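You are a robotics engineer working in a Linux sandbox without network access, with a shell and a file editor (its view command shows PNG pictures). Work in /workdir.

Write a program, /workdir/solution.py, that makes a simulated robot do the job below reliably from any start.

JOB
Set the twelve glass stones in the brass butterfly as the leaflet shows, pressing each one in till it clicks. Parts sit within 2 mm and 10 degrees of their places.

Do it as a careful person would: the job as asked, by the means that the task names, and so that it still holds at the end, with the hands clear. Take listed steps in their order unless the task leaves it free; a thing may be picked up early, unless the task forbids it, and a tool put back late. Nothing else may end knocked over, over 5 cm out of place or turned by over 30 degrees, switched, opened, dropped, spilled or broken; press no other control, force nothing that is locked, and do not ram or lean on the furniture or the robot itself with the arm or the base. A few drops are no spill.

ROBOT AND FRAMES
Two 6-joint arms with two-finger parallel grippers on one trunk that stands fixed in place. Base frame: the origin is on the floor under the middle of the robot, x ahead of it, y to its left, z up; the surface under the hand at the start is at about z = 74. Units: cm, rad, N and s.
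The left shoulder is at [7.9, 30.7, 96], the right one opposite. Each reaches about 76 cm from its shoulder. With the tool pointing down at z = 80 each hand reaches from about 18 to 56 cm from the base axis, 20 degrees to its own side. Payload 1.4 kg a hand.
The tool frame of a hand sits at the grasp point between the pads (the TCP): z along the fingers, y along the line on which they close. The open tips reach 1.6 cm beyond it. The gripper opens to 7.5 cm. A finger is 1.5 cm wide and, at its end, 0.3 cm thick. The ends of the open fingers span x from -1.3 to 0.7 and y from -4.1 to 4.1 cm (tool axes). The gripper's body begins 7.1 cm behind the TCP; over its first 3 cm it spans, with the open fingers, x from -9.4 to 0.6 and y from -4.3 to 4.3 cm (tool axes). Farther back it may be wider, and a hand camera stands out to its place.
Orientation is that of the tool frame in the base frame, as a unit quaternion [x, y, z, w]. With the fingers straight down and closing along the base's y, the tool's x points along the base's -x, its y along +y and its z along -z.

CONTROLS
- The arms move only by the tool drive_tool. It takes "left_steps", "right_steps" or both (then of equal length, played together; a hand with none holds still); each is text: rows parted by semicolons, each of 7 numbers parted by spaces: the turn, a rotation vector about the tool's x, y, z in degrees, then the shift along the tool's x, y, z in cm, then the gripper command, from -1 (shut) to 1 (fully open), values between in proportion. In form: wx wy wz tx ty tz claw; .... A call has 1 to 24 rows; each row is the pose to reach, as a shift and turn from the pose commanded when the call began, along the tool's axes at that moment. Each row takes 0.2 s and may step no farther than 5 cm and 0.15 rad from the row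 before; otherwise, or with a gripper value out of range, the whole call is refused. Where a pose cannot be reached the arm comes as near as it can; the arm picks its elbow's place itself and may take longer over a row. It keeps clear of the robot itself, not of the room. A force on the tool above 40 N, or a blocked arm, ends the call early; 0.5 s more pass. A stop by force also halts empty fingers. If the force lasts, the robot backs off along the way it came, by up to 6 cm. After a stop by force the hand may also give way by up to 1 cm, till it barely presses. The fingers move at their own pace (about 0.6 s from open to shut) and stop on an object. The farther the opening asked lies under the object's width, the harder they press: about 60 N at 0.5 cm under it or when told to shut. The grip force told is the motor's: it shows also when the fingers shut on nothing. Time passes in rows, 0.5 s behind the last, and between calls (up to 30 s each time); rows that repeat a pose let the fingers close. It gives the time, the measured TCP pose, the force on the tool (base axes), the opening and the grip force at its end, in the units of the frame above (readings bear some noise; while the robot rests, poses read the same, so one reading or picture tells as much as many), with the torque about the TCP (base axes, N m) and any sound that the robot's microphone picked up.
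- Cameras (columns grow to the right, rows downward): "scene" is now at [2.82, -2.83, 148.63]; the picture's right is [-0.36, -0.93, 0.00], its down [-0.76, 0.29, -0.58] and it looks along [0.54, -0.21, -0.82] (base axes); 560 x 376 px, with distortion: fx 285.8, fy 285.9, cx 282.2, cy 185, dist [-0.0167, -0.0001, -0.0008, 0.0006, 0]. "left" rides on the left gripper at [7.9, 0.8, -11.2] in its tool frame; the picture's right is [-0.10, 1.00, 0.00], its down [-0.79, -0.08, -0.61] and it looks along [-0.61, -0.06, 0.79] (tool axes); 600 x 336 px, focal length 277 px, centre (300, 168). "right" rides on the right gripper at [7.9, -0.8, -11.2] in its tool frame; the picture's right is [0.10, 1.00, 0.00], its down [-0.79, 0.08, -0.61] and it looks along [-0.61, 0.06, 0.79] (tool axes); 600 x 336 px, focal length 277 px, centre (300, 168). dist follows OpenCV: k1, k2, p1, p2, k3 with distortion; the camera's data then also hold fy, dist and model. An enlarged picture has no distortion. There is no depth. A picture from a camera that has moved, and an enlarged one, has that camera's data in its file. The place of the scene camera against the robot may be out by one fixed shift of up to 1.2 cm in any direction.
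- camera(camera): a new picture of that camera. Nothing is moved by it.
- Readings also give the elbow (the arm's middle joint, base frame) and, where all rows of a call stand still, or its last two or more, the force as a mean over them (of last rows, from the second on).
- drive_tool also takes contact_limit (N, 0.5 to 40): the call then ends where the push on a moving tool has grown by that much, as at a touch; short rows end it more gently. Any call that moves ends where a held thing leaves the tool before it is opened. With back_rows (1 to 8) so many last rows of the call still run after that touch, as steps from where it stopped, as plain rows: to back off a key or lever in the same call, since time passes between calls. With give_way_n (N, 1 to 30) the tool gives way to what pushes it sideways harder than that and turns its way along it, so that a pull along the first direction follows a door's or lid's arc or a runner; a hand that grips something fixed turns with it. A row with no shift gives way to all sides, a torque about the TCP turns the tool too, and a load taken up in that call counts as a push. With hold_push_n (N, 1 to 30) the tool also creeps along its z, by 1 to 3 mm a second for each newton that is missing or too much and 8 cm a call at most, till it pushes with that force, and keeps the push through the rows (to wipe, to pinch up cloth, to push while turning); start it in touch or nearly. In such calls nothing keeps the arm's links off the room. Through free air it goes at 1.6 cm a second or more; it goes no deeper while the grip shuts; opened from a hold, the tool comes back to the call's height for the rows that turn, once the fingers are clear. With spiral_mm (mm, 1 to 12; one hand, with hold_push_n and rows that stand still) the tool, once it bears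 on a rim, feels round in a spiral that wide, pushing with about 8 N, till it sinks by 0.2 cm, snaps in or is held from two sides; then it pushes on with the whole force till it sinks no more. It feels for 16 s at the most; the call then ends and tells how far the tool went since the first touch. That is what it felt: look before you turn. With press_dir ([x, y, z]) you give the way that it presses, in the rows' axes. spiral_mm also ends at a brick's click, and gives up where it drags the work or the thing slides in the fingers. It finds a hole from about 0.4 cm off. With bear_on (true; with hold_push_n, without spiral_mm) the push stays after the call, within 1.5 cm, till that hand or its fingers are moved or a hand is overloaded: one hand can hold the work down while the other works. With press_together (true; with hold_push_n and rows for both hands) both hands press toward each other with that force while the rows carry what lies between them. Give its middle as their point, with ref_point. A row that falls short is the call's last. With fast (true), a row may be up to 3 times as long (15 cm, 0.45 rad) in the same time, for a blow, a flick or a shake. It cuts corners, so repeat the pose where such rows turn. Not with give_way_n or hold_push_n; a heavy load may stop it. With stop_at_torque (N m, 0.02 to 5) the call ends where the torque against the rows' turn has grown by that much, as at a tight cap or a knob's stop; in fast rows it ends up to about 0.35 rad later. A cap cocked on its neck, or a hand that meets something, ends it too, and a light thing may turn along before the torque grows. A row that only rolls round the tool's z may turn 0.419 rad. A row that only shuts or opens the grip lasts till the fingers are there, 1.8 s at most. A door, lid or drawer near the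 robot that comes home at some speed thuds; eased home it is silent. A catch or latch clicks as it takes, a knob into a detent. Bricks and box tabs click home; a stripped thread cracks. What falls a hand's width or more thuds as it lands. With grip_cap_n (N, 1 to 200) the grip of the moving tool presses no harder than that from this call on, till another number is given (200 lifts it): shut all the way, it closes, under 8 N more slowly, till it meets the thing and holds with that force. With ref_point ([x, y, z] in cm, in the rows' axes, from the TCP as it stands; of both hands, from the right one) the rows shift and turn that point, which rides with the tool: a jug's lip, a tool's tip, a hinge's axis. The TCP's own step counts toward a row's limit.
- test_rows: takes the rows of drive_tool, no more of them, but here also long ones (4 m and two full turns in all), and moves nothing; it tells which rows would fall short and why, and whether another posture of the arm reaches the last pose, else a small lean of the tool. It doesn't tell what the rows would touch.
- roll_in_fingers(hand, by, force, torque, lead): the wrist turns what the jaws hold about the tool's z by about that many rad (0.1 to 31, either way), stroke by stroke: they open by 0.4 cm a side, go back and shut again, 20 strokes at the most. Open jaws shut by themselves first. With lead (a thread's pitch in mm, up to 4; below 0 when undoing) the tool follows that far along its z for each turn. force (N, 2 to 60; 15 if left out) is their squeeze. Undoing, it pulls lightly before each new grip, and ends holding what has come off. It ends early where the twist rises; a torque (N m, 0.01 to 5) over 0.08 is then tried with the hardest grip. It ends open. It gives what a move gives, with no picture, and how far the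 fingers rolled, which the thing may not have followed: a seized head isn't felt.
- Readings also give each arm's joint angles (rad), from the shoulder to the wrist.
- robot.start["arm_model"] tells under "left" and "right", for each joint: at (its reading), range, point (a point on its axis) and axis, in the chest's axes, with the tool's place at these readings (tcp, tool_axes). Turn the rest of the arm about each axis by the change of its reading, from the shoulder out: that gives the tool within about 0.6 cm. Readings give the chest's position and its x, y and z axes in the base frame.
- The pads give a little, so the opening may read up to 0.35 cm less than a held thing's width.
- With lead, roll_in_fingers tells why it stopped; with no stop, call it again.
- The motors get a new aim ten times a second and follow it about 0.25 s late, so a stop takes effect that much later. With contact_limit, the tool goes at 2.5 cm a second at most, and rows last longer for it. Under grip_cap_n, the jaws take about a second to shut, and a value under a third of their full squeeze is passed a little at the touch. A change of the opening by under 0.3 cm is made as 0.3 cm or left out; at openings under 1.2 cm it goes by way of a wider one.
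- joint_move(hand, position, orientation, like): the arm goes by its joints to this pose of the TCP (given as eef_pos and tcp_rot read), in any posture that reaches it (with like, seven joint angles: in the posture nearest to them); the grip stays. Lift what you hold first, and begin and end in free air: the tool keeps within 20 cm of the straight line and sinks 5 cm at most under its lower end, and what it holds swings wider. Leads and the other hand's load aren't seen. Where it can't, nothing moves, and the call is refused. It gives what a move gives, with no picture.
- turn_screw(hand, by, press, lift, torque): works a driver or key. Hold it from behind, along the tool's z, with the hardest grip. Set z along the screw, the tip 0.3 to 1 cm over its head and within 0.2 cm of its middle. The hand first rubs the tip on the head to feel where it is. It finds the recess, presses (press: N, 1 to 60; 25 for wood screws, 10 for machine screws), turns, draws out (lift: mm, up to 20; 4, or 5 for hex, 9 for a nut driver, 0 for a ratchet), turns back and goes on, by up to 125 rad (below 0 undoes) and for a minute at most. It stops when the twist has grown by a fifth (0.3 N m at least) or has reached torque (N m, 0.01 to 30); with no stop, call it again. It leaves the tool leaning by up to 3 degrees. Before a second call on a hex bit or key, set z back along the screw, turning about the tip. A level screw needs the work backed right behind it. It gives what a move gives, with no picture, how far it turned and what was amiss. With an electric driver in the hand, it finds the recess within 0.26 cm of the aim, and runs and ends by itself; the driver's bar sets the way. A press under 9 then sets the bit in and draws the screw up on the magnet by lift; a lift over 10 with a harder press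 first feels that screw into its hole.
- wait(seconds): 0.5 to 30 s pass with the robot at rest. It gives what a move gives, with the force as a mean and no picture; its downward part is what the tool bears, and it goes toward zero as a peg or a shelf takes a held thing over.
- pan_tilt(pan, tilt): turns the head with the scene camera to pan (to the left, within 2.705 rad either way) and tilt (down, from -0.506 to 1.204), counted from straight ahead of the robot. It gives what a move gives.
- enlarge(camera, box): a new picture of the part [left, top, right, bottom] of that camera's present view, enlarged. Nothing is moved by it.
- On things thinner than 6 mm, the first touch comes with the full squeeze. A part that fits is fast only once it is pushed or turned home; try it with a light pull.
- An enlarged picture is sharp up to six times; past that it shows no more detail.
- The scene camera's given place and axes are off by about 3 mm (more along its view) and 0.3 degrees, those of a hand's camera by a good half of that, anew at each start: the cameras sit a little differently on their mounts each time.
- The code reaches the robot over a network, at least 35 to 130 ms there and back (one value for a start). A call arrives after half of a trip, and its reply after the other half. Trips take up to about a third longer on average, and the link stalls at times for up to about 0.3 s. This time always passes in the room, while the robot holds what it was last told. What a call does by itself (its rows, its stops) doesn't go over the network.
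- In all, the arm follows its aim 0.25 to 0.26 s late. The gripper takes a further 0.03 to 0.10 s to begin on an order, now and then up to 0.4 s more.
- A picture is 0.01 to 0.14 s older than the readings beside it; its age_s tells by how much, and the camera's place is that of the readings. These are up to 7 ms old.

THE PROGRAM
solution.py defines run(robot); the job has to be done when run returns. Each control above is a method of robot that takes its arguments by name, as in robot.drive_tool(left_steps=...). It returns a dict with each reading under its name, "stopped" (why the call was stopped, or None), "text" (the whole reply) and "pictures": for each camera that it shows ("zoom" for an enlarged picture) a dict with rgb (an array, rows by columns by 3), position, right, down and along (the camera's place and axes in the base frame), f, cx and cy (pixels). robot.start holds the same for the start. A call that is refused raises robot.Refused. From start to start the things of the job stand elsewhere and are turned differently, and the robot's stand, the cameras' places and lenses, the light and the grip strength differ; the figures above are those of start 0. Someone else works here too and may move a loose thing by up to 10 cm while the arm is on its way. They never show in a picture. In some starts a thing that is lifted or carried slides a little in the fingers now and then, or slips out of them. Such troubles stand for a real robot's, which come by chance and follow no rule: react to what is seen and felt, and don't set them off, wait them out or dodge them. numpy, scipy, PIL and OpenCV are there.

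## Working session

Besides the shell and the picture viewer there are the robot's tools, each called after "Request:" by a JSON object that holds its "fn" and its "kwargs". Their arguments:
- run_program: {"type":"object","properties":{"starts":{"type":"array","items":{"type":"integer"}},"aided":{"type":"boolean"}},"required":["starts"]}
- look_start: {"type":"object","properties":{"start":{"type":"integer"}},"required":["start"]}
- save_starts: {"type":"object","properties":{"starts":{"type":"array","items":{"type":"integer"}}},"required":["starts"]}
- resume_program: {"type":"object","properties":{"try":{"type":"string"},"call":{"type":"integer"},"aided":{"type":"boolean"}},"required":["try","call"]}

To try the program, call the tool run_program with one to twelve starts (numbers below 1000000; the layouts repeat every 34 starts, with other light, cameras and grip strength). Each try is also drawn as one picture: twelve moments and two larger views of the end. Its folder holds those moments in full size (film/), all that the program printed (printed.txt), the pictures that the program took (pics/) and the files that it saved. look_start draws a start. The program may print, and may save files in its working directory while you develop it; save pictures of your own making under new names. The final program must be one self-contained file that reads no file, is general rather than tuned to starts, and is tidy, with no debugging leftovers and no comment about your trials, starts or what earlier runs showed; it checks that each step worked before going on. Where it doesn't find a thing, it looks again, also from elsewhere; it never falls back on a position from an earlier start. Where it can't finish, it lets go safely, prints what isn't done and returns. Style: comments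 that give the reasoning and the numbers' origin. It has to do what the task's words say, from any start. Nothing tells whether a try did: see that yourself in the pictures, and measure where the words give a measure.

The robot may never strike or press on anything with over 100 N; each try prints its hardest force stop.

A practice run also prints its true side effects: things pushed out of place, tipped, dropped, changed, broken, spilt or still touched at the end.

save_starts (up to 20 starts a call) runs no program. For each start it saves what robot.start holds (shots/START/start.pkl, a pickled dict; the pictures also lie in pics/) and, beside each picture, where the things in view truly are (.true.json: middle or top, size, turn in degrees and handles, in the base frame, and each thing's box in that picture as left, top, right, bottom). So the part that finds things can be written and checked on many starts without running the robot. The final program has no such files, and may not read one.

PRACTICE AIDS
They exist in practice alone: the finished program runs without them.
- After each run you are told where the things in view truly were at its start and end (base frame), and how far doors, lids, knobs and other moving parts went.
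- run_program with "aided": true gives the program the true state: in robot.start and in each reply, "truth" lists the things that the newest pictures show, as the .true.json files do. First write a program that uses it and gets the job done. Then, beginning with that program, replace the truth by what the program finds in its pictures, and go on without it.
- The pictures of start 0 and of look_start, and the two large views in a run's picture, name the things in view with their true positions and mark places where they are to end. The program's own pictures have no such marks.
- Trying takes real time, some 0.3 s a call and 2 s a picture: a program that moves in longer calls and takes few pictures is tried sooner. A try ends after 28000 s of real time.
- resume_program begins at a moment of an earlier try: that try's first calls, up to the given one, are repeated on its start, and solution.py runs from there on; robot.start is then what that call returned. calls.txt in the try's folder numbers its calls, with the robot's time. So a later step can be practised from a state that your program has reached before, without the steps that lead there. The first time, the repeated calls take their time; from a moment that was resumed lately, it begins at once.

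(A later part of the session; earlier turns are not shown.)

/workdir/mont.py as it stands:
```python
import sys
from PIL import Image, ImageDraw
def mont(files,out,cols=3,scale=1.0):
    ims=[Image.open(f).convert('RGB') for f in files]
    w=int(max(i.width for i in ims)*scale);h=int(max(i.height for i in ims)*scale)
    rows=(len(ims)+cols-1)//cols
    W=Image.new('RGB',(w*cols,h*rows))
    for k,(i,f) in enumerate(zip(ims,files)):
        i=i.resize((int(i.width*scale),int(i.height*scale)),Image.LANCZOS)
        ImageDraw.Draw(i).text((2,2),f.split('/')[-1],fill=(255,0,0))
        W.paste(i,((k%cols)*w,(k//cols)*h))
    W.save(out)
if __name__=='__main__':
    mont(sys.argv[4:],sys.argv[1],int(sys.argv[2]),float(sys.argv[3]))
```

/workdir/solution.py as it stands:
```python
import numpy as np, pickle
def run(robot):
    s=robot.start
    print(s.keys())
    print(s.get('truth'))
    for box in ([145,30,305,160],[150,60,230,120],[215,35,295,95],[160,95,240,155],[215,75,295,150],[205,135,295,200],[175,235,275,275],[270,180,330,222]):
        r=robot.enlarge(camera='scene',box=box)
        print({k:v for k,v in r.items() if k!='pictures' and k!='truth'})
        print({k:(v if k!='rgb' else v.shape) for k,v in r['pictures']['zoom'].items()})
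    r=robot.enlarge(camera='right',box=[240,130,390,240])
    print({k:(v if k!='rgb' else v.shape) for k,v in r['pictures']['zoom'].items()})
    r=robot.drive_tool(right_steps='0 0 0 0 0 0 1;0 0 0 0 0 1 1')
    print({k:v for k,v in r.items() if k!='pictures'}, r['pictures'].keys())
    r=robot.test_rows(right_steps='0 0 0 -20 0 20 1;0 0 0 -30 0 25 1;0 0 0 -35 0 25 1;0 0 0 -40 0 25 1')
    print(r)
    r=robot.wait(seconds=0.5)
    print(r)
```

View /workdir/v/a.png

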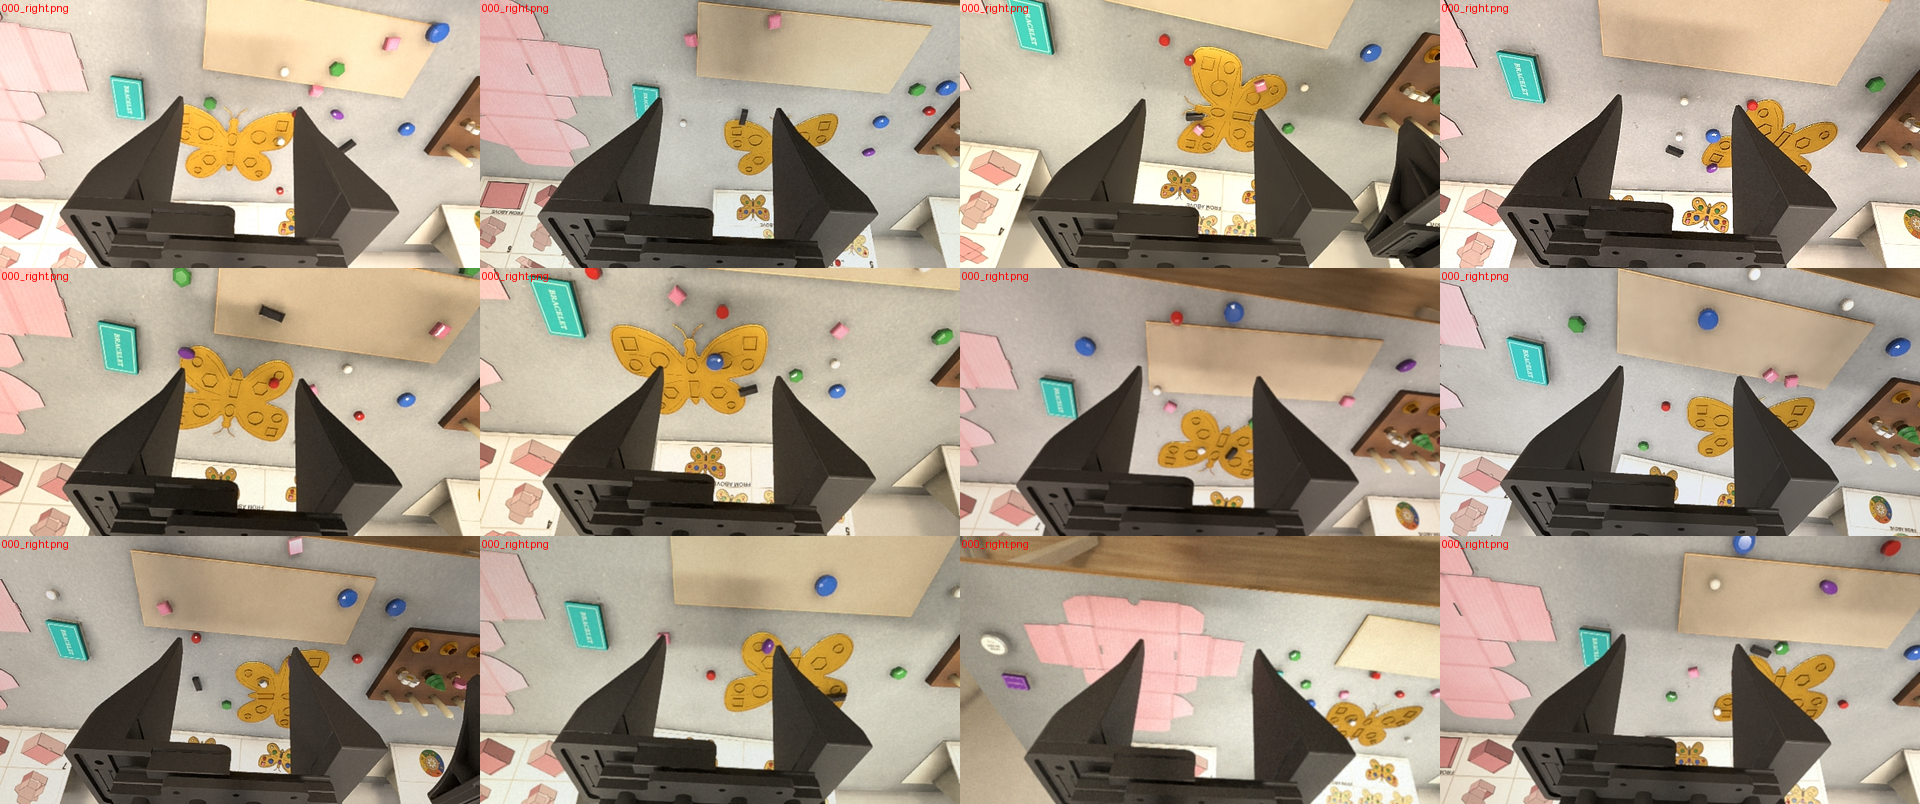

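```bash
cd /workdir; mkdir -p dev; cat > dev/lib0.py <<'EOF'
import numpy as np, pickle, cv2
from scipy.spatial.transform import Rotation as Rot
np.set_printoptions(precision=2,suppress=True,linewidth=160)
UP=np.array([0,0,1.])
def rv(v): return Rot.from_rotvec(v).as_matrix()
def lg(R): return Rot.from_matrix(R).as_rotvec()
def Rz(a): return rv([0,0,a])
def tool_rot(heading,lean=0.):
    return Rz(heading)@rv([0,-lean,0])@np.diag([-1.,1,-1])
def ik(side,R,p):
    B=np.array([6,30. if side=='left' else -30.,96])
    W=p-16.6*R[:,2]-4.4*R[:,0]-B
    a=np.arctan2(W[1],W[0]); r=np.array([np.cos(a),np.sin(a),0]); n=np.array([-r[1],r[0],0])
    s=R[:,2]@n; u=R[:,2]-s*n; u/=np.linalg.norm(u)
    J=W-7.4*u-2*r; d=np.linalg.norm(J)
    L1,L2=26.4,25.22
    c=(d*d-L1*L1-L2*L2)/(2*L1*L2)
    if abs(c)>1: return None
    bend=np.arccos(c)
    q2=np.arctan2(J@r,J[2])-np.arctan2(L2*np.sin(bend),L1+L2*np.cos(bend))
    q3=bend+.24
    q4=(np.arctan2(u@r,u[2])%(2*np.pi))-q2-q3
    x0=np.cross(n,u); y0=np.cross(R[:,2],x0)
    return np.array([a,q2,q3,q4,np.arcsin(s),np.arctan2(R[:,0]@y0,R[:,0]@x0)])
class Log:
    def __init__(s,robot): s.r=robot; s.start=robot.start; s.Refused=robot.Refused; s.log=[]; s.n=0
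    def __getattr__(s,name):
        f=getattr(s.r,name)
        def g(**k):
            r=f(**k); s.n+=1
            s.log.append((name,k,{a:b for a,b in r.items() if a!='pictures'},list(r.get('pictures',{}))))
            return r
        return g
    def save(s): pickle.dump(s.log,open('log.pkl','wb'))
class Arm:
    def __init__(s,robot,side):
        s.robot=robot; s.side=side; s.take(robot.start); s.grip=min(1,s.width/3.75-1); s.Rc=s.R.copy(); s.pc=s.p.copy()
    def take(s,r):
        s.r=r; k=s.side+'_'
        s.p=np.array(r[k+'eef_pos']); s.R=Rot.from_quat(r[k+'tcp_rot']).as_matrix(); s.F=np.array(r[k+'force']); s.width=r[k+'grip_width']; s.q=np.array(r[k+'joint angles'])
    def rows(s,poses,**kw):
        t=';'.join(' '.join('%.4f'%v for v in [*np.degrees(lg(s.Rc.T@R)),*(s.Rc.T@(p-s.pc)),g]) for R,p,g in poses)
        r=s.robot.drive_tool(**{s.side+'_steps':t},**kw); s.take(r)
        s.Rc,s.pc,s.grip=poses[-1]
        if r['stopped']: s.Rc,s.pc=s.R.copy(),s.p.copy()
        return r
    def cmd(s,R,p,width=None,step=3.,hold=0,**kw):
        g=s.grip if width is None else width/3.75-1
        p=np.array(p,float); w=lg(s.Rc.T@R)
        n=max(1,int(np.ceil(max(np.linalg.norm(p-s.pc)/step,np.linalg.norm(w)/.13))))
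        P=[(s.Rc@rv(w*i/n),s.pc+(p-s.pc)*i/n,g) for i in range(1,n+1)]; P+=[P[-1]]*hold
        for i in range(0,len(P),24):
            r=s.rows(P[i:i+24],**kw)
            if r['stopped']: break
        return r
    def go(s,R,p,width=None,**kw):
        return s.cmd(R@s.R.T@s.Rc,s.pc+np.array(p)-s.p,width,**kw)
    def err(s): return 'dp',s.p-s.pc,'dr',np.degrees(lg(s.R@s.Rc.T)),'F',s.F
def zoom(robot,camera,cam,P,half):
    d=np.array(P)-cam['position']; z=d@cam['along']
    u=cam['cx']+cam['f']*(d@cam['right'])/z; v=cam['cy']+cam['f']*(d@cam['down'])/z
    H,W=cam['rgb'].shape[:2]; hh=half*H/W
    return robot.enlarge(camera=camera,box=[int(max(0,u-half)),int(max(0,v-hh)),int(min(W,u+half)),int(min(H,v+hh))])['pictures']['zoom']
def extra(r): return [l for l in r['text'].split('\n') if not l.startswith(('left_','right_','chest','head','time_s','right joints','left joints'))]
EOF
cat > dev/e1.py <<'EOF'
def run(robot):
    robot=Log(robot)
    A=Arm(robot,'right'); L=Arm(robot,'left')
    T=robot.start['truth']
    print('ik',ik('right',A.R,A.p),A.q,ik('left',L.R,L.p),L.q)
    L.cmd(tool_rot(0.),[28,42,98])
    A.cmd(tool_rot(0.),[28,-48,98])
    b=[t for t in T if 'butterfly' in t['name']][0]
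    c=np.array(b['centre'])
    r=robot.pan_tilt(pan=float(np.arctan2(c[1],c[0])),tilt=1.0); print(extra(r),r['pictures'].keys())
    r=robot.camera(camera='scene'); cam=r['pictures']['scene']; T=r['truth']
    zoom(robot,'scene',cam,c,55)
    for t in T:
        if 'stone' in t['name']: print(t['name'],t['centre'],t['yaw'],t['tilt'])
    for d in ([3,4,0],[3,-4,0],[-3,4,0],[-3,-4,0]): zoom(robot,'scene',cam,c+d,40)
    R=tool_rot(0.3,0.)
    A.cmd(R,[42,-18,88]); print(A.err())
    A.cmd(R,[45,-17,80]); print(A.err(),ik('right',A.R,A.p),A.q)
    r=robot.camera(camera='right'); cam=r['pictures']['right']
    zoom(robot,'right',cam,A.p+1.6*A.R[:,2],50)
    zoom(robot,'right',cam,A.p+1.6*A.R[:,2],100)
    for ax in range(3):
        for d in [.1]*6+[-.1]*10+[.3,.3,-.3,-.3,.4]:
            p0=A.p.copy(); A.cmd(A.Rc,A.pc+d*np.eye(3)[ax]); print(ax,d,A.p-p0,*A.err())
    A.cmd(A.Rc,A.pc,width=0,hold=4); print(A.width,A.r['right_finger_force'])
    r=robot.camera(camera='right'); cam=r['pictures']['right']
    zoom(robot,'right',cam,A.p+1.6*A.R[:,2],50)
    r=robot.camera(camera='scene'); zoom(robot,'scene',r['pictures']['scene'],A.p,45)
    robot.save()
EOF
cat dev/lib0.py dev/e1.py > solution.py
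```

```text
(no output)
```

Request:
{"fn": "run_program", "kwargs": {"starts": [28], "aided": true}}

```text
start 28: the program ran to its end; ended at 62 s after 82 calls; force stops 0; side effects: none; picture: runs/004_start28/film.png
truly, at the start (base frame, cm): brass butterfly middle [55.0, -17.9, 74.3], turned -78.0 degrees; oval purple stone middle [29.4, -36.0, 74.7], turned 34.0 degrees; long black stone middle [31.7, 17.8, 74.7], turned 15.0 degrees; large round blue stone middle [50.7, -18.1, 75.4], turned -81.0 degrees; large round blue stone middle [40.2, -5.5, 75.5], turned -95.0 degrees; square pink stone middle [59.4, 13.0, 74.7], turned 20.0 degrees; square pink stone middle [28.9, -18.8, 75.5], turned 125.0 degrees; medium round red stone middle [56.3, 3.6, 74.7], turned -126.0 degrees; medium round red stone middle [50.4, 0.7, 74.7], turned -106.0 degrees; six-sided green stone middle [27.0, 18.4, 74.7], turned 159.0 degrees; six-sided green stone middle [53.9, -12.7, 75.0], turned -18.0 degrees; small round white stone middle [41.3, -29.4, 74.7], turned -17.0 degrees; small round white stone middle [39.4, 15.4, 74.7], turned -41.0 degrees; brass candle holder middle [38.7, 38.4, 75.6], turned -90.0 degrees; ladybird figure middle [44.7, 38.4, 77.4], turned -90.0 degrees; beige bead board middle [34.7, -8.0, 74.4], turned -90.0 degrees
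truly, at the end (base frame, cm): brass butterfly middle [55.0, -17.9, 74.3], turned -78.0 degrees; oval purple stone middle [29.4, -36.0, 74.7], turned 34.0 degrees; long black stone middle [31.7, 17.8, 74.7], turned 15.0 degrees; large round blue stone middle [50.7, -18.1, 75.4], turned -81.0 degrees; large round blue stone middle [40.2, -5.5, 75.5], turned -95.0 degrees; square pink stone middle [59.4, 13.0, 74.7], turned 20.0 degrees; square pink stone middle [28.9, -18.8, 75.5], turned 125.0 degrees; medium round red stone middle [56.3, 3.6, 74.7], turned -126.0 degrees; medium round red stone middle [50.4, 0.7, 74.7], turned -106.0 degrees; six-sided green stone middle [27.0, 18.4, 74.7], turned 159.0 degrees; six-sided green stone middle [53.9, -12.7, 75.0], turned -18.0 degrees; small round white stone middle [41.3, -29.4, 74.7], turned -17.0 degrees; small round white stone middle [39.4, 15.4, 74.7], turned -41.0 degrees; beige bead board middle [34.7, -8.0, 74.4], turned -90.0 degrees; brass candle holder middle [38.7, 38.4, 75.6], turned -90.0 degrees; brass candle holder middle [38.7, 33.1, 75.6], turned -90.0 degrees
truly, parts that move: pink mailer left front ear turns from 90 (shut) to 0 (open) degrees: -0 at the start, -0 to -0 on the way, -0 at the end; pink mailer left inner wall turns from 90 (shut) to 0 (open) degrees: -0 at the start, -0 to -0 on the way, -0 at the end
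] dp [-0.12  0.37 -0.25] dr [ 0.06  0.36 -0.05] F [ 3.6  1.7 -0.5]
1 -0.1 [ 0.03 -0.17  0.  ] dp [-0.09  0.3  -0.25] dr [ 0.06  0.36 -0.17] F [1.3 0.8 0.6]
1 0.3 [-0.03  0.09 -0.01] dp [-0.12  0.09 -0.26] dr [ 0.04  0.47 -0.05] F [ 0.5  0.6 -0.6]
1 0.3 [-0.03  0.11 -0.01] dp [-0.15 -0.1  -0.27] dr [0.04 0.47 0.06] F [-1.7 -0.6 -0.9]
1 -0.3 [ 0.03 -0.09  0.02] dp [-0.12  0.11 -0.25] dr [ 0.06  0.36 -0.05] F [ 0.3  0.2 -0.3]
1 -0.3 [ 0.06 -0.1   0.03] dp [-0.06  0.31 -0.22] dr [ 0.18  0.37 -0.17] F [3.7 1.2 1. ]
1 0.4 [-0.1   0.15 -0.02] dp [-0.16  0.06 -0.24] dr [0.04 0.47 0.06] F [-0.9 -0.2 -0.4]
2 0.1 [ 0.02 -0.03  0.  ] dp [-0.14  0.03 -0.34] dr [ 0.04  0.47 -0.05] F [-0.5 -0.5 -1.1]
2 0.1 [-0.02  0.    0.03] dp [-0.16  0.03 -0.41] dr [ 0.03  0.58 -0.05] F [ 0.7  0.3 -1.2]
2 0.1 [-0.03  0.    0.02] dp [-0.19  0.03 -0.49] dr [0.03 0.58 0.06] F [ 2.1  0.5 -0.7]
2 0.1 [-0.11 -0.02  0.06] dp [-0.3   0.01 -0.53] dr [0.01 0.7  0.06] F [-0.8 -0.7 -2.4]
2 0.1 [-0.03 -0.05 -0.01] dp [-0.33 -0.04 -0.64] dr [-0.02  0.92 -0.05] F [-2.1 -0.4 -1.6]
2 0.1 [-0.09  0.    0.06] dp [-0.42 -0.04 -0.68] dr [-0.17  1.13 -0.05] F [-0.8 -0.5 -1.1]
2 -0.1 [ 0.04 -0.09 -0.05] dp [-0.38 -0.13 -0.63] dr [-0.17  1.13 -0.05] F [-4.8 -1.4 -1.2]
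2 -0.1 [0.01 0.09 0.02] dp [-0.37 -0.04 -0.51] dr [-0.17  1.13 -0.05] F [-2.2 -1.3  0. ]
2 -0.1 [ 0.01 -0.01  0.01] dp [-0.36 -0.05 -0.4 ] dr [-0.15  1.02 -0.05] F [-0.7 -0.2 -0.7]
2 -0.1 [ 0.02  0.   -0.01] dp [-0.34 -0.05 -0.31] dr [-0.15  1.02 -0.05] F [-1.3 -1.  -1.3]
2 -0.1 [ 0.02 -0.02  0.02] dp [-0.32 -0.07 -0.19] dr [-0.14  0.91 -0.05] F [-0.9  0.4  0.2]
2 -0.1 [ 0.04  0.08 -0.04] dp [-0.28  0.01 -0.13] dr [-0.01  0.81 -0.05] F [-0.5 -0.2 -0.1]
2 -0.1 [0.03 0.   0.01] dp [-0.25  0.01 -0.02] dr [0.01 0.7  0.06] F [ 1.5  0.8 -0.2]
2 -0.1 [ 0.1   0.04 -0.02] dp [-0.15  0.05  0.06] dr [0.03 0.58 0.06] F [1.9 0.5 0.1]
2 -0.1 [ 0.06  0.02 -0.03] dp [-0.09  0.07  0.13] dr [ 0.06  0.36 -0.05] F [2.6 1.  0.4]
2 -0.1 [ 0.06 -0.01 -0.04] dp [-0.03  0.06  0.19] dr [ 0.21  0.15 -0.17] F [ 0.9  0.2 -0.3]
2 0.3 [-0.03  0.01  0.04] dp [-0.06  0.07 -0.07] dr [ 0.08  0.24 -0.17] F [1.2 0.7 0.8]
2 0.3 [-0.05  0.03  0.06] dp [-0.11  0.1  -0.31] dr [0.06 0.36 0.06] F [ 3.5  0.6 -1. ]
2 -0.3 [ 0.01 -0.08 -0.07] dp [-0.1   0.02 -0.08] dr [ 0.06  0.36 -0.05] F [-0.5  0.7  0.2]
2 -0.3 [ 0.15  0.05 -0.04] dp [0.05 0.07 0.18] dr [ 0.23  0.03 -0.05] F [1.3 0.1 0. ]
2 0.4 [-0.08 -0.01  0.04] dp [-0.03  0.06 -0.18] dr [ 0.08  0.24 -0.05] F [ 0.4 -1.1  0. ]
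0.0 41.8
```

```bash
cd /workdir; ls runs/004_start28 runs/004_start28/pics | tr '\n' ' '; head -50 runs/004_start28/printed.txt; python3 mont.py v/a.png 3 1.1 runs/004_start28/pics/00[2-9]*.png runs/004_start28/pics/01*.png
```

```text
runs/004_start28: calls.txt film film.png log.pkl pics printed.txt solution.py  runs/004_start28/pics: 000_left.json 000_left.png 000_right.json 000_right.png 000_scene.json 000_scene.png 005_scene.json 005_scene.png 006_zoom.json 006_zoom.png 007_zoom.json 007_zoom.png 008_zoom.json 008_zoom.png 009_zoom.json 009_zoom.png 010_zoom.json 010_zoom.png 013_right.json 013_right.png 014_zoom.json 014_zoom.png 015_zoom.json 015_zoom.png 090_right.json 090_right.png 091_zoom.json 091_zoom.png 092_scene.json 092_scene.png 093_zoom.json 093_zoom.png ik [0.26 0.21 1.7  1.23 0.01 0.26] [0.26 0.21 0.   1.7  1.23 1.56 0.26] [0.48 0.43 1.41 1.29 0.01 0.48] [-0.48  0.43  0.    1.41  1.3   1.58 -0.48]
[] dict_keys([])
oval purple stone [29.4, -36.0, 74.7] 34.0 0
long black stone [31.7, 17.8, 74.7] 15.0 0
large round blue stone [50.7, -18.1, 75.4] -81.0 0
large round blue stone [40.2, -5.5, 75.5] -95.0 0
square pink stone [59.4, 13.0, 74.7] 20.0 0
square pink stone [28.9, -18.8, 75.5] 125.0 0
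medium round red stone [56.3, 3.6, 74.7] -126.0 0
medium round red stone [50.4, 0.7, 74.7] -106.0 0
six-sided green stone [27.0, 18.4, 74.7] 159.0 0
six-sided green stone [53.9, -12.7, 75.0] -18.0 0
small round white stone [41.3, -29.4, 74.7] -17.0 0
small round white stone [39.4, 15.4, 74.7] -41.0 0
('dp', array([ 0.04, -0.21,  0.12]), 'dr', array([ 0.3 , -0.42,  0.19]), 'F', array([-6.8, -2.1, -0.8]))
('dp', array([-0.17, -0.05,  0.34]), 'dr', array([0.19, 0.26, 0.17]), 'F', array([-7.8, -2.6,  1.8])) [0.32 0.85 1.33 0.97 0.   0.02] [0.32 0.85 0.   1.32 0.97 1.57 0.02]
0 0.1 [0.03 0.02 0.01] dp [-0.24 -0.03  0.35] dr [0.19 0.26 0.17] F [-4.8 -2.   1.6]
0 0.1 [ 0.16  0.04 -0.08] dp [-0.18  0.01  0.27] dr [0.21 0.15 0.17] F [-4.1 -1.4  0.5]
0 0.1 [0.2  0.02 0.05] dp [-0.08  0.03  0.32] dr [ 0.24 -0.08  0.06] F [-4.1 -1.9  1.2]
0 0.1 [ 0.19  0.06 -0.01] dp [0.01 0.09 0.31] dr [ 0.26 -0.19  0.06] F [-3.5 -2.8  0.2]
0 0.1 [0.08 0.01 0.  ] dp [-0.01  0.1   0.31] dr [ 0.26 -0.19  0.06] F [-4.4 -1.   0.1]
0 0.1 [ 0.11  0.04 -0.04] dp [-0.    0.14  0.27] dr [ 0.28 -0.31  0.17] F [-5.  -1.7  0.1]
0 -0.1 [0.03 0.03 0.02] dp [0.13 0.17 0.29] dr [ 0.41 -0.4   0.17] F [1.5 0.2 0.4]
0 -0.1 [-0.01  0.02 -0.01] dp [0.22 0.19 0.28] dr [ 0.41 -0.4   0.17] F [0.3 0.1 0.6]
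0 -0.1 [-0.01 -0.02  0.  ] dp [0.31 0.17 0.28] dr [ 0.41 -0.4   0.17] F [0.8 0.1 0.1]
0 -0.1 [-0.14 -0.1  -0.09] dp [0.27 0.07 0.19] dr [ 0.24 -0.08  0.06] F [5.1 1.4 0.2]
0 -0.1 [-0.34 -0.11 -0.2 ] dp [ 0.03 -0.04 -0.01] dr [0.04 0.47 0.06] F [ 6.5  2.5 -1.2]
0 -0.1 [-0.17  0.04 -0.15] dp [-0.04  0.   -0.16] dr [0.03 0.58 0.19] F [ 3.4  1.8 -0.4]
0 -0.1 [-0.1  -0.02 -0.09] dp [-0.04 -0.02 -0.25] dr [0.01 0.7  0.19] F [ 7.8  1.2 -0.9]
0 -0.1 [-0.17 -0.06 -0.17] dp [-0.11 -0.08 -0.42] dr [-0.15  1.02  0.19] F [ 5.8  1.4 -0.7]
0 -0.1 [-0.18 -0.07 -0.13] dp [-0.19 -0.15 -0.55] dr [-0.17  1.13  0.19] F [ 5.3  0.8 -0.7]
0 -0.1 [-0.05 -0.01  0.03] dp [-0.14 -0.16 -0.52] dr [-0.19  1.25  0.19] F [5.  1.2 0.3]
0 0.3 [-0.03 -0.03  0.01] dp [-0.47 -0.19 -0.51] dr [-0.21  1.36  0.19] F [-1.  -0.5 -0.5]
0 0.3 [0.64 0.18 0.38] dp [-0.13 -0.01 -0.13] dr [0.08 0.24 0.06] F [-3.3 -1.3  0.2]
0 -0.3 [0.02 0.05 0.01] dp [ 0.19  0.04 -0.12] dr [0.1  0.13 0.17] F [2.  0.1 0.1]
0 -0.3 [-0.6  -0.15 -0.42] dp [-0.11 -0.11 -0.54] dr [-0.15  1.02  0.19] F [ 2.9  0.8 -0.1]
0 0.4 [0.04 0.   0.04] dp [-0.47 -0.11 -0.5 ] dr [-0.15  1.02  0.19] F [-2.  -1.5 -0.7]
1 0.1 [0.01 0.   0.01] dp [-0.46 -0.21 -0.49] dr [-0.15  1.02  0.19] F [-2.1 -0.8 -1.2]
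1 0.1 [0.1  0.03 0.05] dp [-0.36 -0.28 -0.44] dr [-0.01  0.81  0.19] F [-1.6 -0.5  0.3]
1 0.1 [0.06 0.12 0.07] dp [-0.3  -0.26 -0.37] dr [0.03 0.58 0.06] F [-2.5 -0.4  0.2]
1 0.1 [0.06 0.18 0.05] dp [-0.24 -0.18 -0.32] dr [0.03 0.58 0.17] F [-5.6 -3.1 -0.5]
1 0.1 [0.02 0.   0.02] dp [-0.22 -0.28 -0.3 ] dr [0.04 0.47 0.19] F [-2.8 -2.1 -0.7]
1 0.1 [-0.05  0.15  0.02] dp [-0.27 -0.23 -0.28] dr [0.04 0.47 0.19] F [-2.3 -1.4 -0.8]
1 -0.1 [ 0.03 -0.02 -0.01] dp [-0.24 -0.15 -0.29] dr [0.04 0.47 0.19] F [-3.  -1.7 -0.6]
1 -0.1 [ 0.   -0.02  0.01] dp [-0.24 -0.07 -0.28] dr [0.04 0.47 0.06] F [-1.1 -1.1 -0.6]
1 -0.1 [ 0.01 -0.04  0.03] dp [-0.23 -0.01 -0.25] dr [0.04 0.47 0.06] F [-3.1 -0.9 -0.8]
1 -0.1 [ 0.05 -0.1  -0.01] dp [-0.18 -0.01 -0.26] dr [ 0.04  0.47 -0.05] F [-2.9 -1.2  0.4]
1 -0.1 [ 0.03 -0.01  0.01] dp [-0.15  0.08 -0.25] dr [ 0.04  0.47 -0.05] F [1.5 1.3 0.4]
1 -0.1 [ 0.02 -0.02 -0.01] dp [-0.13  0.16 -0.26] dr [0.06 0.36 0.06] F [ 0.1 -0.1 -0.2]
1 -0.1 [ 0.01 -0.01  0.  ] dp [-0.12  0.25 -0.26] dr [ 0.06  0.36 -0.05] F [ 1.5  0.9 -0.4]
```

View /workdir/v/a.png

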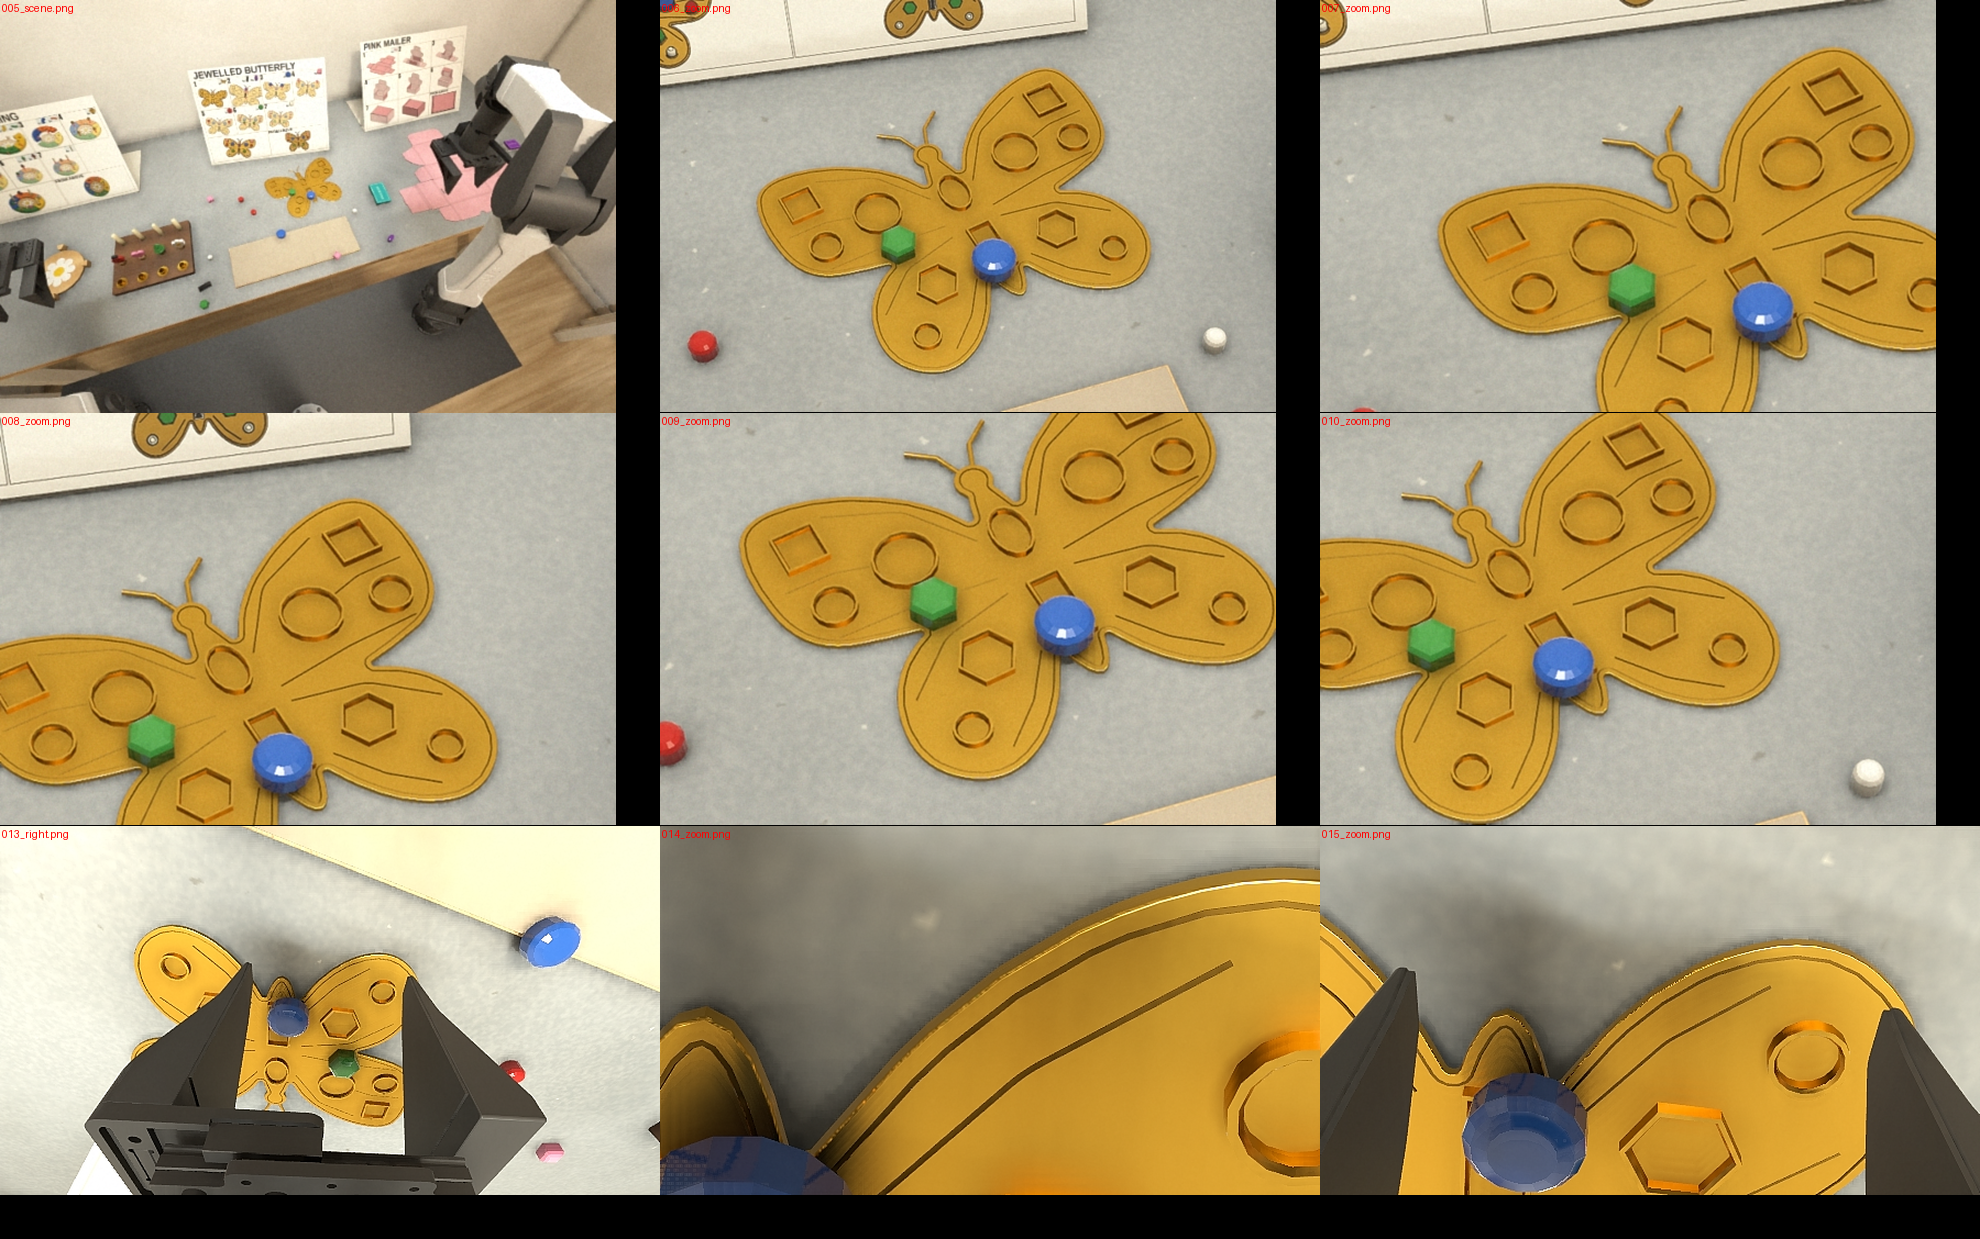

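```bash
cd /workdir; python3 mont.py v/a.png 2 1.3 runs/004_start28/pics/09*.png
```

```text
(no output)
```

View /workdir/v/a.png

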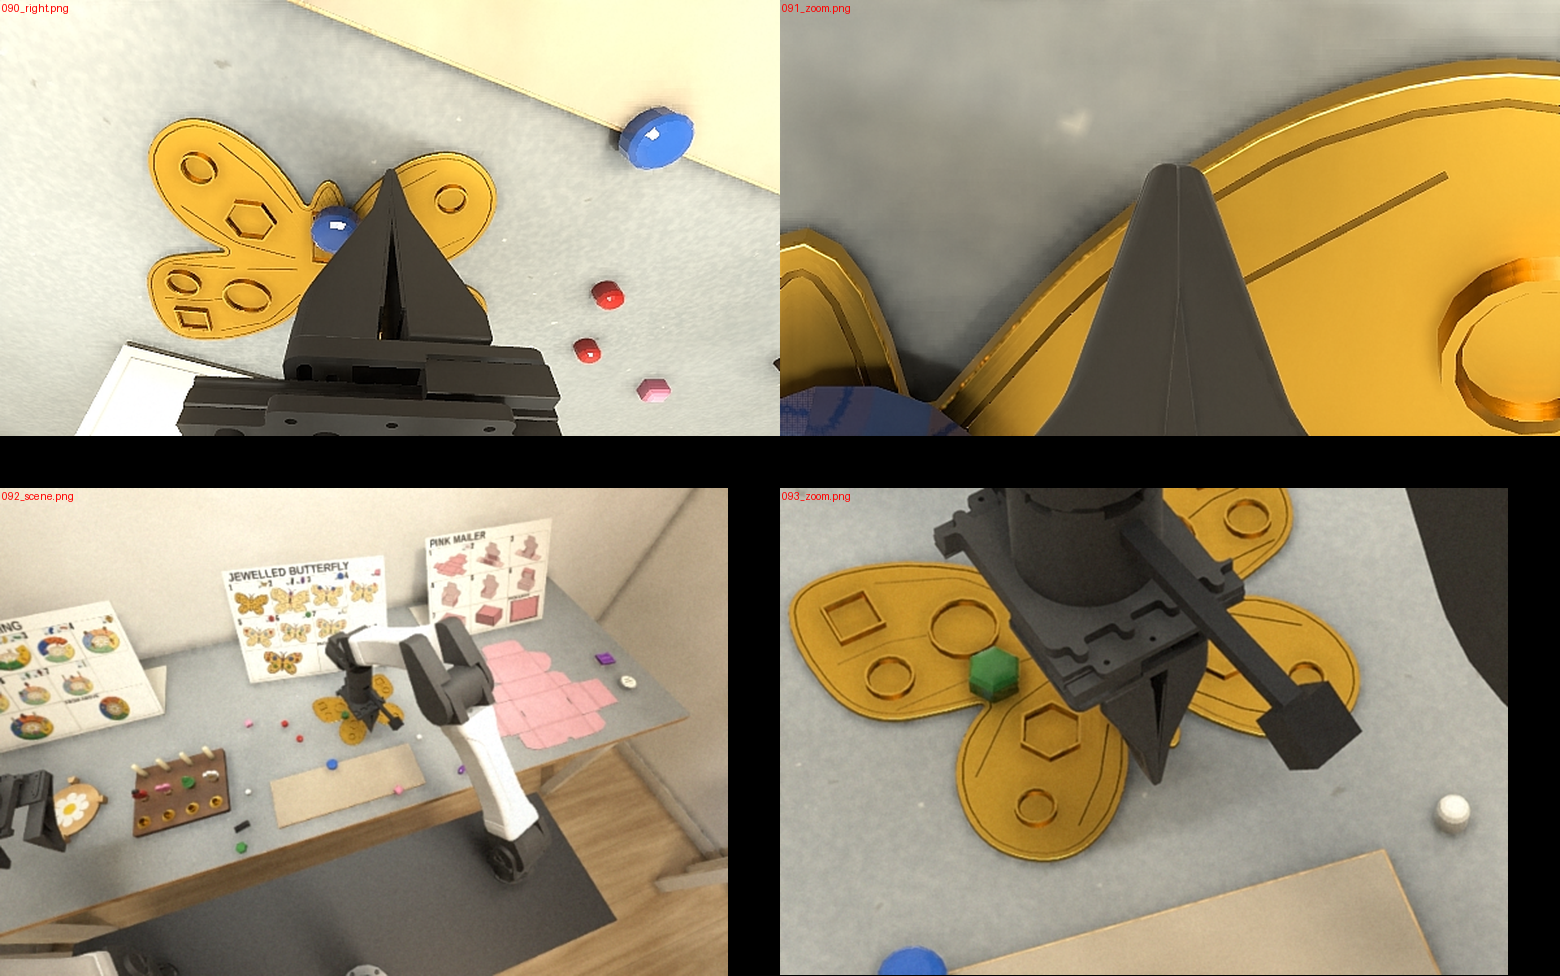

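```bash
cd /workdir; cat > dev/util.py <<'EOF'
import numpy as np, cv2, json, pickle, glob
from scipy.spatial.transform import Rotation as Rot
np.set_printoptions(precision=3,suppress=True,linewidth=170)
def load(path):
    path=path[:-4] if path.endswith('.png') else path
    c=json.load(open(path+'.json'))
    for k in ('position','right','down','along','dist'):
        if k in c: c[k]=np.array(c[k],float)
    c['rgb']=cv2.imread(path+'.png')[:,:,::-1].copy()
    return c
def proj(c,P):
    d=np.asarray(P)-c['position']; z=d@c['along']
    return np.stack([c['cx']+c['f']*(d@c['right'])/z,c['cy']+c['f']*(d@c['down'])/z],-1)
def save(p,im): cv2.imwrite(p,np.ascontiguousarray(im[:,:,::-1]))
EOF
python3 - <<'EOF'
import sys; sys.path.insert(0,'dev')
from util import *
acc=0;w=0
S=60
xs=(np.arange(26*S)+.5)/S-13; ys=10.5-(np.arange(21*S)+.5)/S
X,Y=np.meshgrid(xs,ys); a=np.radians(-78)
P=np.stack([55+X*np.cos(a)-Y*np.sin(a),-17.9+X*np.sin(a)+Y*np.cos(a),0*X+74.4],-1)
for i in range(7,11):
    c=load(f'runs/004_start28/pics/{i:03d}_zoom'); uv=(proj(c,P)-.5).astype(np.float32)
    im=cv2.remap(c['rgb'],uv[...,0],uv[...,1],cv2.INTER_CUBIC).astype(float)
    m=(uv[...,0]>2)&(uv[...,0]<557)&(uv[...,1]>2)&(uv[...,1]<372)
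    acc=acc+im*m[...,None]; w=w+m[...,None]
im=(acc/np.maximum(w,1)).astype(np.uint8)
for x in range(-12,13):
    cv2.line(im,((x+13)*S,0),((x+13)*S,15),(255,0,0),1); cv2.putText(im,str(x),((x+13)*S-5,30),0,.5,(255,0,0))
for y in range(-10,11):
    cv2.line(im,(0,int((10.5-y)*S)),(15,int((10.5-y)*S)),(255,0,0),1); cv2.putText(im,str(y),(18,int((10.5-y)*S)+4),0,.5,(255,0,0))
save('v/a.png',im)
EOF
```

```text
(no output)
```

View /workdir/v/a.png

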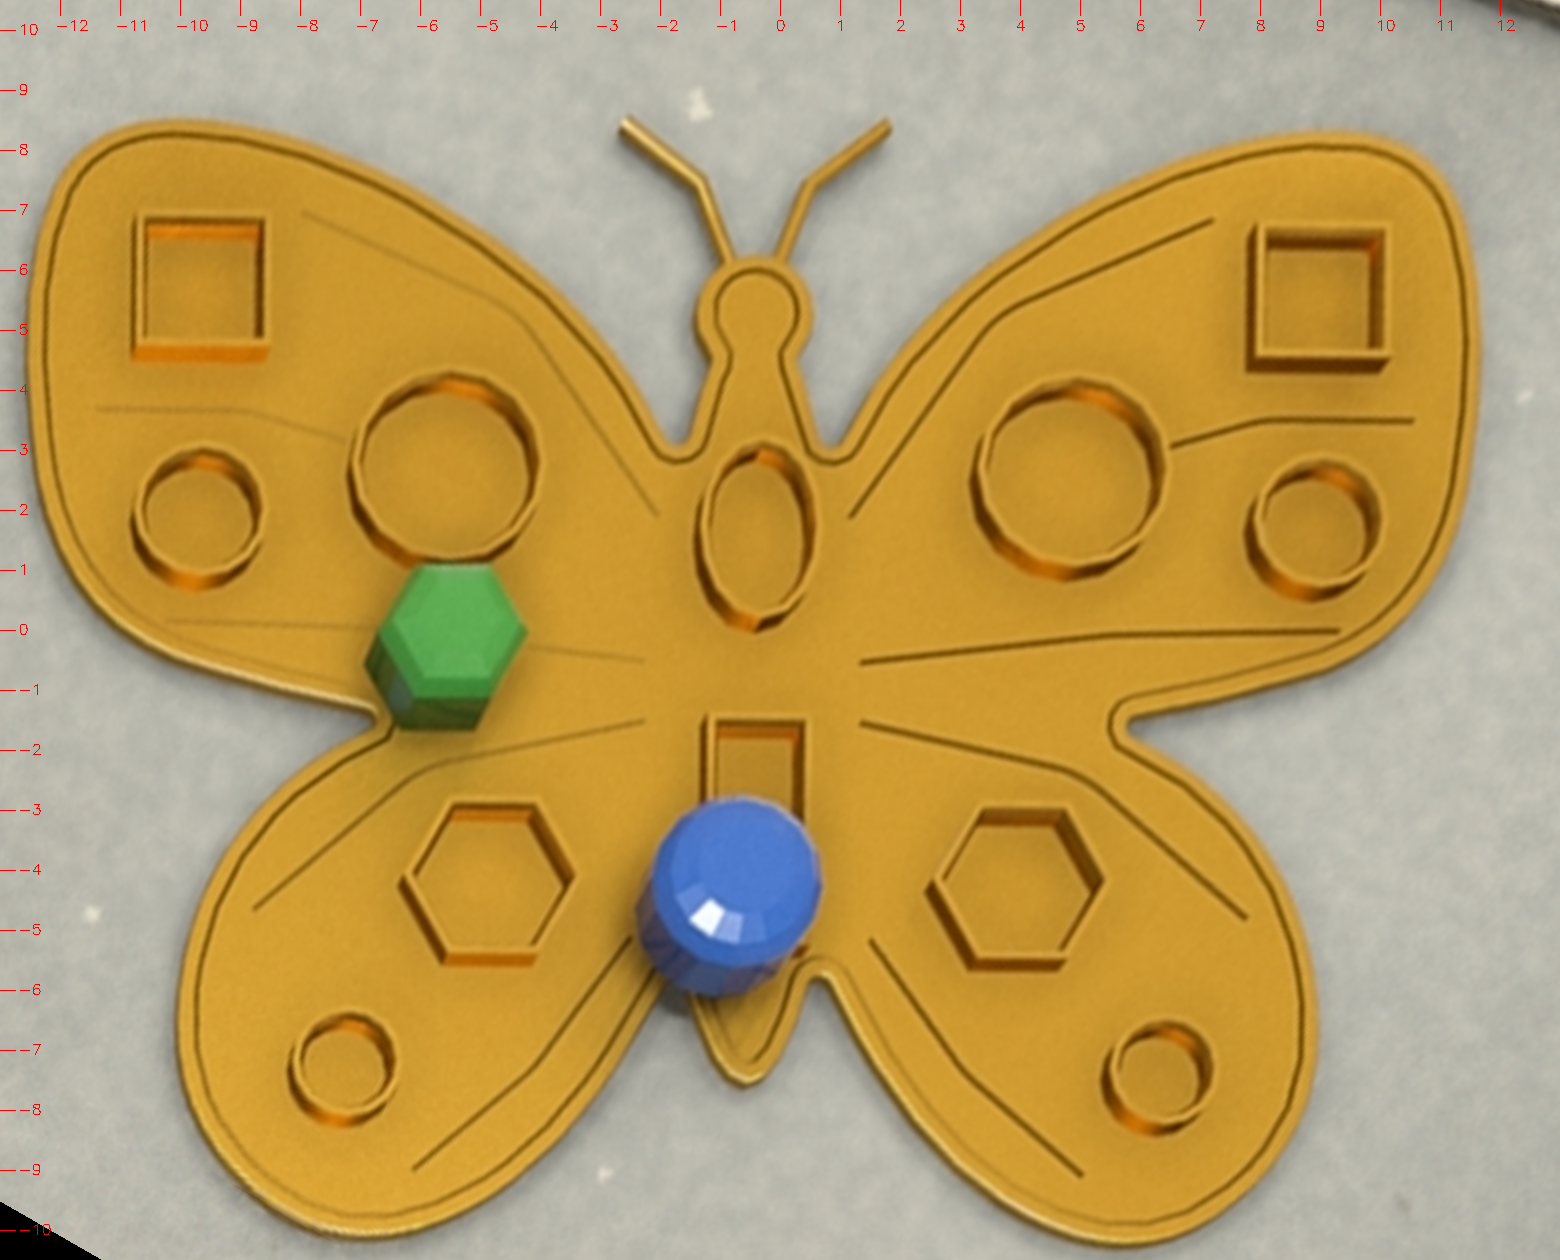

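```bash
cd /workdir; cat >> dev/lib0.py <<'EOF'
SOCK={'purple':[(0,2.27)],'black':[(0,-2.75)],'blue':[(-5.22,3.29),(5.22,3.29)],'pink':[(-9.34,6.33),(9.34,6.33)],'red':[(-9.34,2.49),(9.34,2.49)],'green':[(-4.41,-3.55),(4.41,-3.55)],'white':[(-6.82,-6.67),(6.82,-6.67)]}
def near(T,name,p):
    c=[t for t in T if name in t['name']]
    return min(c,key=lambda t:np.linalg.norm(np.array(t['centre'])[:2]-np.array(p)[:2])) if c else None
def sock(T,name,i):
    b=near(T,'butterfly',[0,0]); return np.array(b['centre'])+Rz(np.radians(b['yaw']))@np.array([*SOCK[name][i],0.])
def show(t): return (t['centre'],t['yaw'],t['tilt']) if t else None
def settle(A,R,p,n=4,tol=.08):
    for i in range(n):
        A.go(R,p)
        if np.linalg.norm(A.p-p)<tol: break
def hand_zoom(robot,A,half=70):
    H=336/600*half
    u,v=(300,150)
    return robot.enlarge(camera=A.side,box=[int(u-half),int(v-H),int(u+half),int(v+H)])
EOF
cat > dev/e2.py <<'EOF'
def run(robot):
    robot=Log(robot)
    A=Arm(robot,'right'); L=Arm(robot,'left')
    L.cmd(tool_rot(0.),[28,42,98])
    A.cmd(tool_rot(0.),[36,-8,90],width=3)
    R=tool_rot(-np.pi/2,np.radians(52)); print(ik('left',R,np.array([36,4,92.])))
    L.cmd(R,[36,20,92]); L.cmd(R,[36,4,92]); print(L.err())
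    r=robot.camera(camera='left'); cam=r['pictures']['left']
    zoom(robot,'left',cam,A.p,50); zoom(robot,'left',cam,A.p+[2,0,4],150)
    L.cmd(R,[36,20,92]); L.cmd(tool_rot(0.),[28,42,98])
    robot.pan_tilt(pan=-.3,tilt=1.0)
    A.cmd(tool_rot(0.),[30,-25,92],width=5)
    r=robot.camera(camera='scene'); scam=r['pictures']['scene']; T=r['truth']
    S=np.array(near(T,'blue',[40,-5])['centre'])
    R=tool_rot(.5,np.radians(20)); tip=np.array([-.3,0,1.6])
    A.cmd(R,S-R@tip+[0,0,6]);A.cmd(R,S-R@tip+[0,0,2.0])
    r=robot.camera(camera='right'); cam=r['pictures']['right']
    im=cam['rgb'].astype(int); m=(im[...,2]>1.4*im[...,0])&(im[...,2]>60)
    n,lab,st,ce=cv2.connectedComponentsWithStats(m.astype(np.uint8))
    k=1+np.argmax(st[1:,4]); u,v=ce[k]+.5
    d=cam['along']+cam['right']*(u-cam['cx'])/cam['f']+cam['down']*(v-cam['cy'])/cam['f']
    S2=cam['position']+d*(S[2]-cam['position'][2])/d[2]; print('S',S,S2)
    settle(A,R,S2-R@tip+[0,0,1.0])
    r=A.cmd(A.Rc,A.pc-[0,0,3.5],step=.3,contact_limit=5); print(extra(r),A.p+A.R@tip,A.F)
    z=A.p[2]; hand_zoom(robot,A)
    p=S2-R@tip; p[2]=z+.55
    settle(A,R,p); print(A.p-p); hand_zoom(robot,A)
    r=A.cmd(A.Rc,A.pc,width=0,hold=5); print(extra(r),A.width,r['right_finger_force']); r=hand_zoom(robot,A); print(show(near(r['truth'],'blue',S)),A.p+A.R@tip)
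    A.cmd(A.Rc,A.pc+[0,0,3]); r=hand_zoom(robot,A); t=near(r['truth'],'blue',S); print(show(t),A.p+A.R@tip)
    G=sock(T,'blue',1); G[2]=76.0
    A.go(R,A.p+G+[0,0,2]-t['centre'])
    for i in range(5):
        r=zoom2=robot.camera(camera='right'); t=near(r['truth'],'blue',G); print(i,show(t),G)
        A.go(R,A.p+G-t['centre'])
    r=hand_zoom(robot,A); print(show(near(r['truth'],'blue',G)))
    zoom(robot,'scene',scam,G,40)
    r=A.rows([(A.Rc,A.pc,A.grip)]*4,hold_push_n=20,spiral_mm=4,press_dir=list(map(float,A.Rc.T@-UP))); print(extra(r),r['time_s'],A.F,A.p)
    A.Rc,A.pc=A.R.copy(),A.p.copy()
    r=hand_zoom(robot,A); print(show(near(r['truth'],'blue',G)),show(near(r['truth'],'butterfly',G)))
    zoom(robot,'scene',scam,G,40)
    A.cmd(A.Rc,A.pc,width=4,hold=3); A.cmd(A.Rc,A.pc+[0,0,3]);r=hand_zoom(robot,A); print(show(near(r['truth'],'blue',G)))
    zoom(robot,'scene',scam,G,40)
    robot.save()
EOF
cat dev/lib0.py dev/e2.py > solution.py
```

```text
(no output)
```

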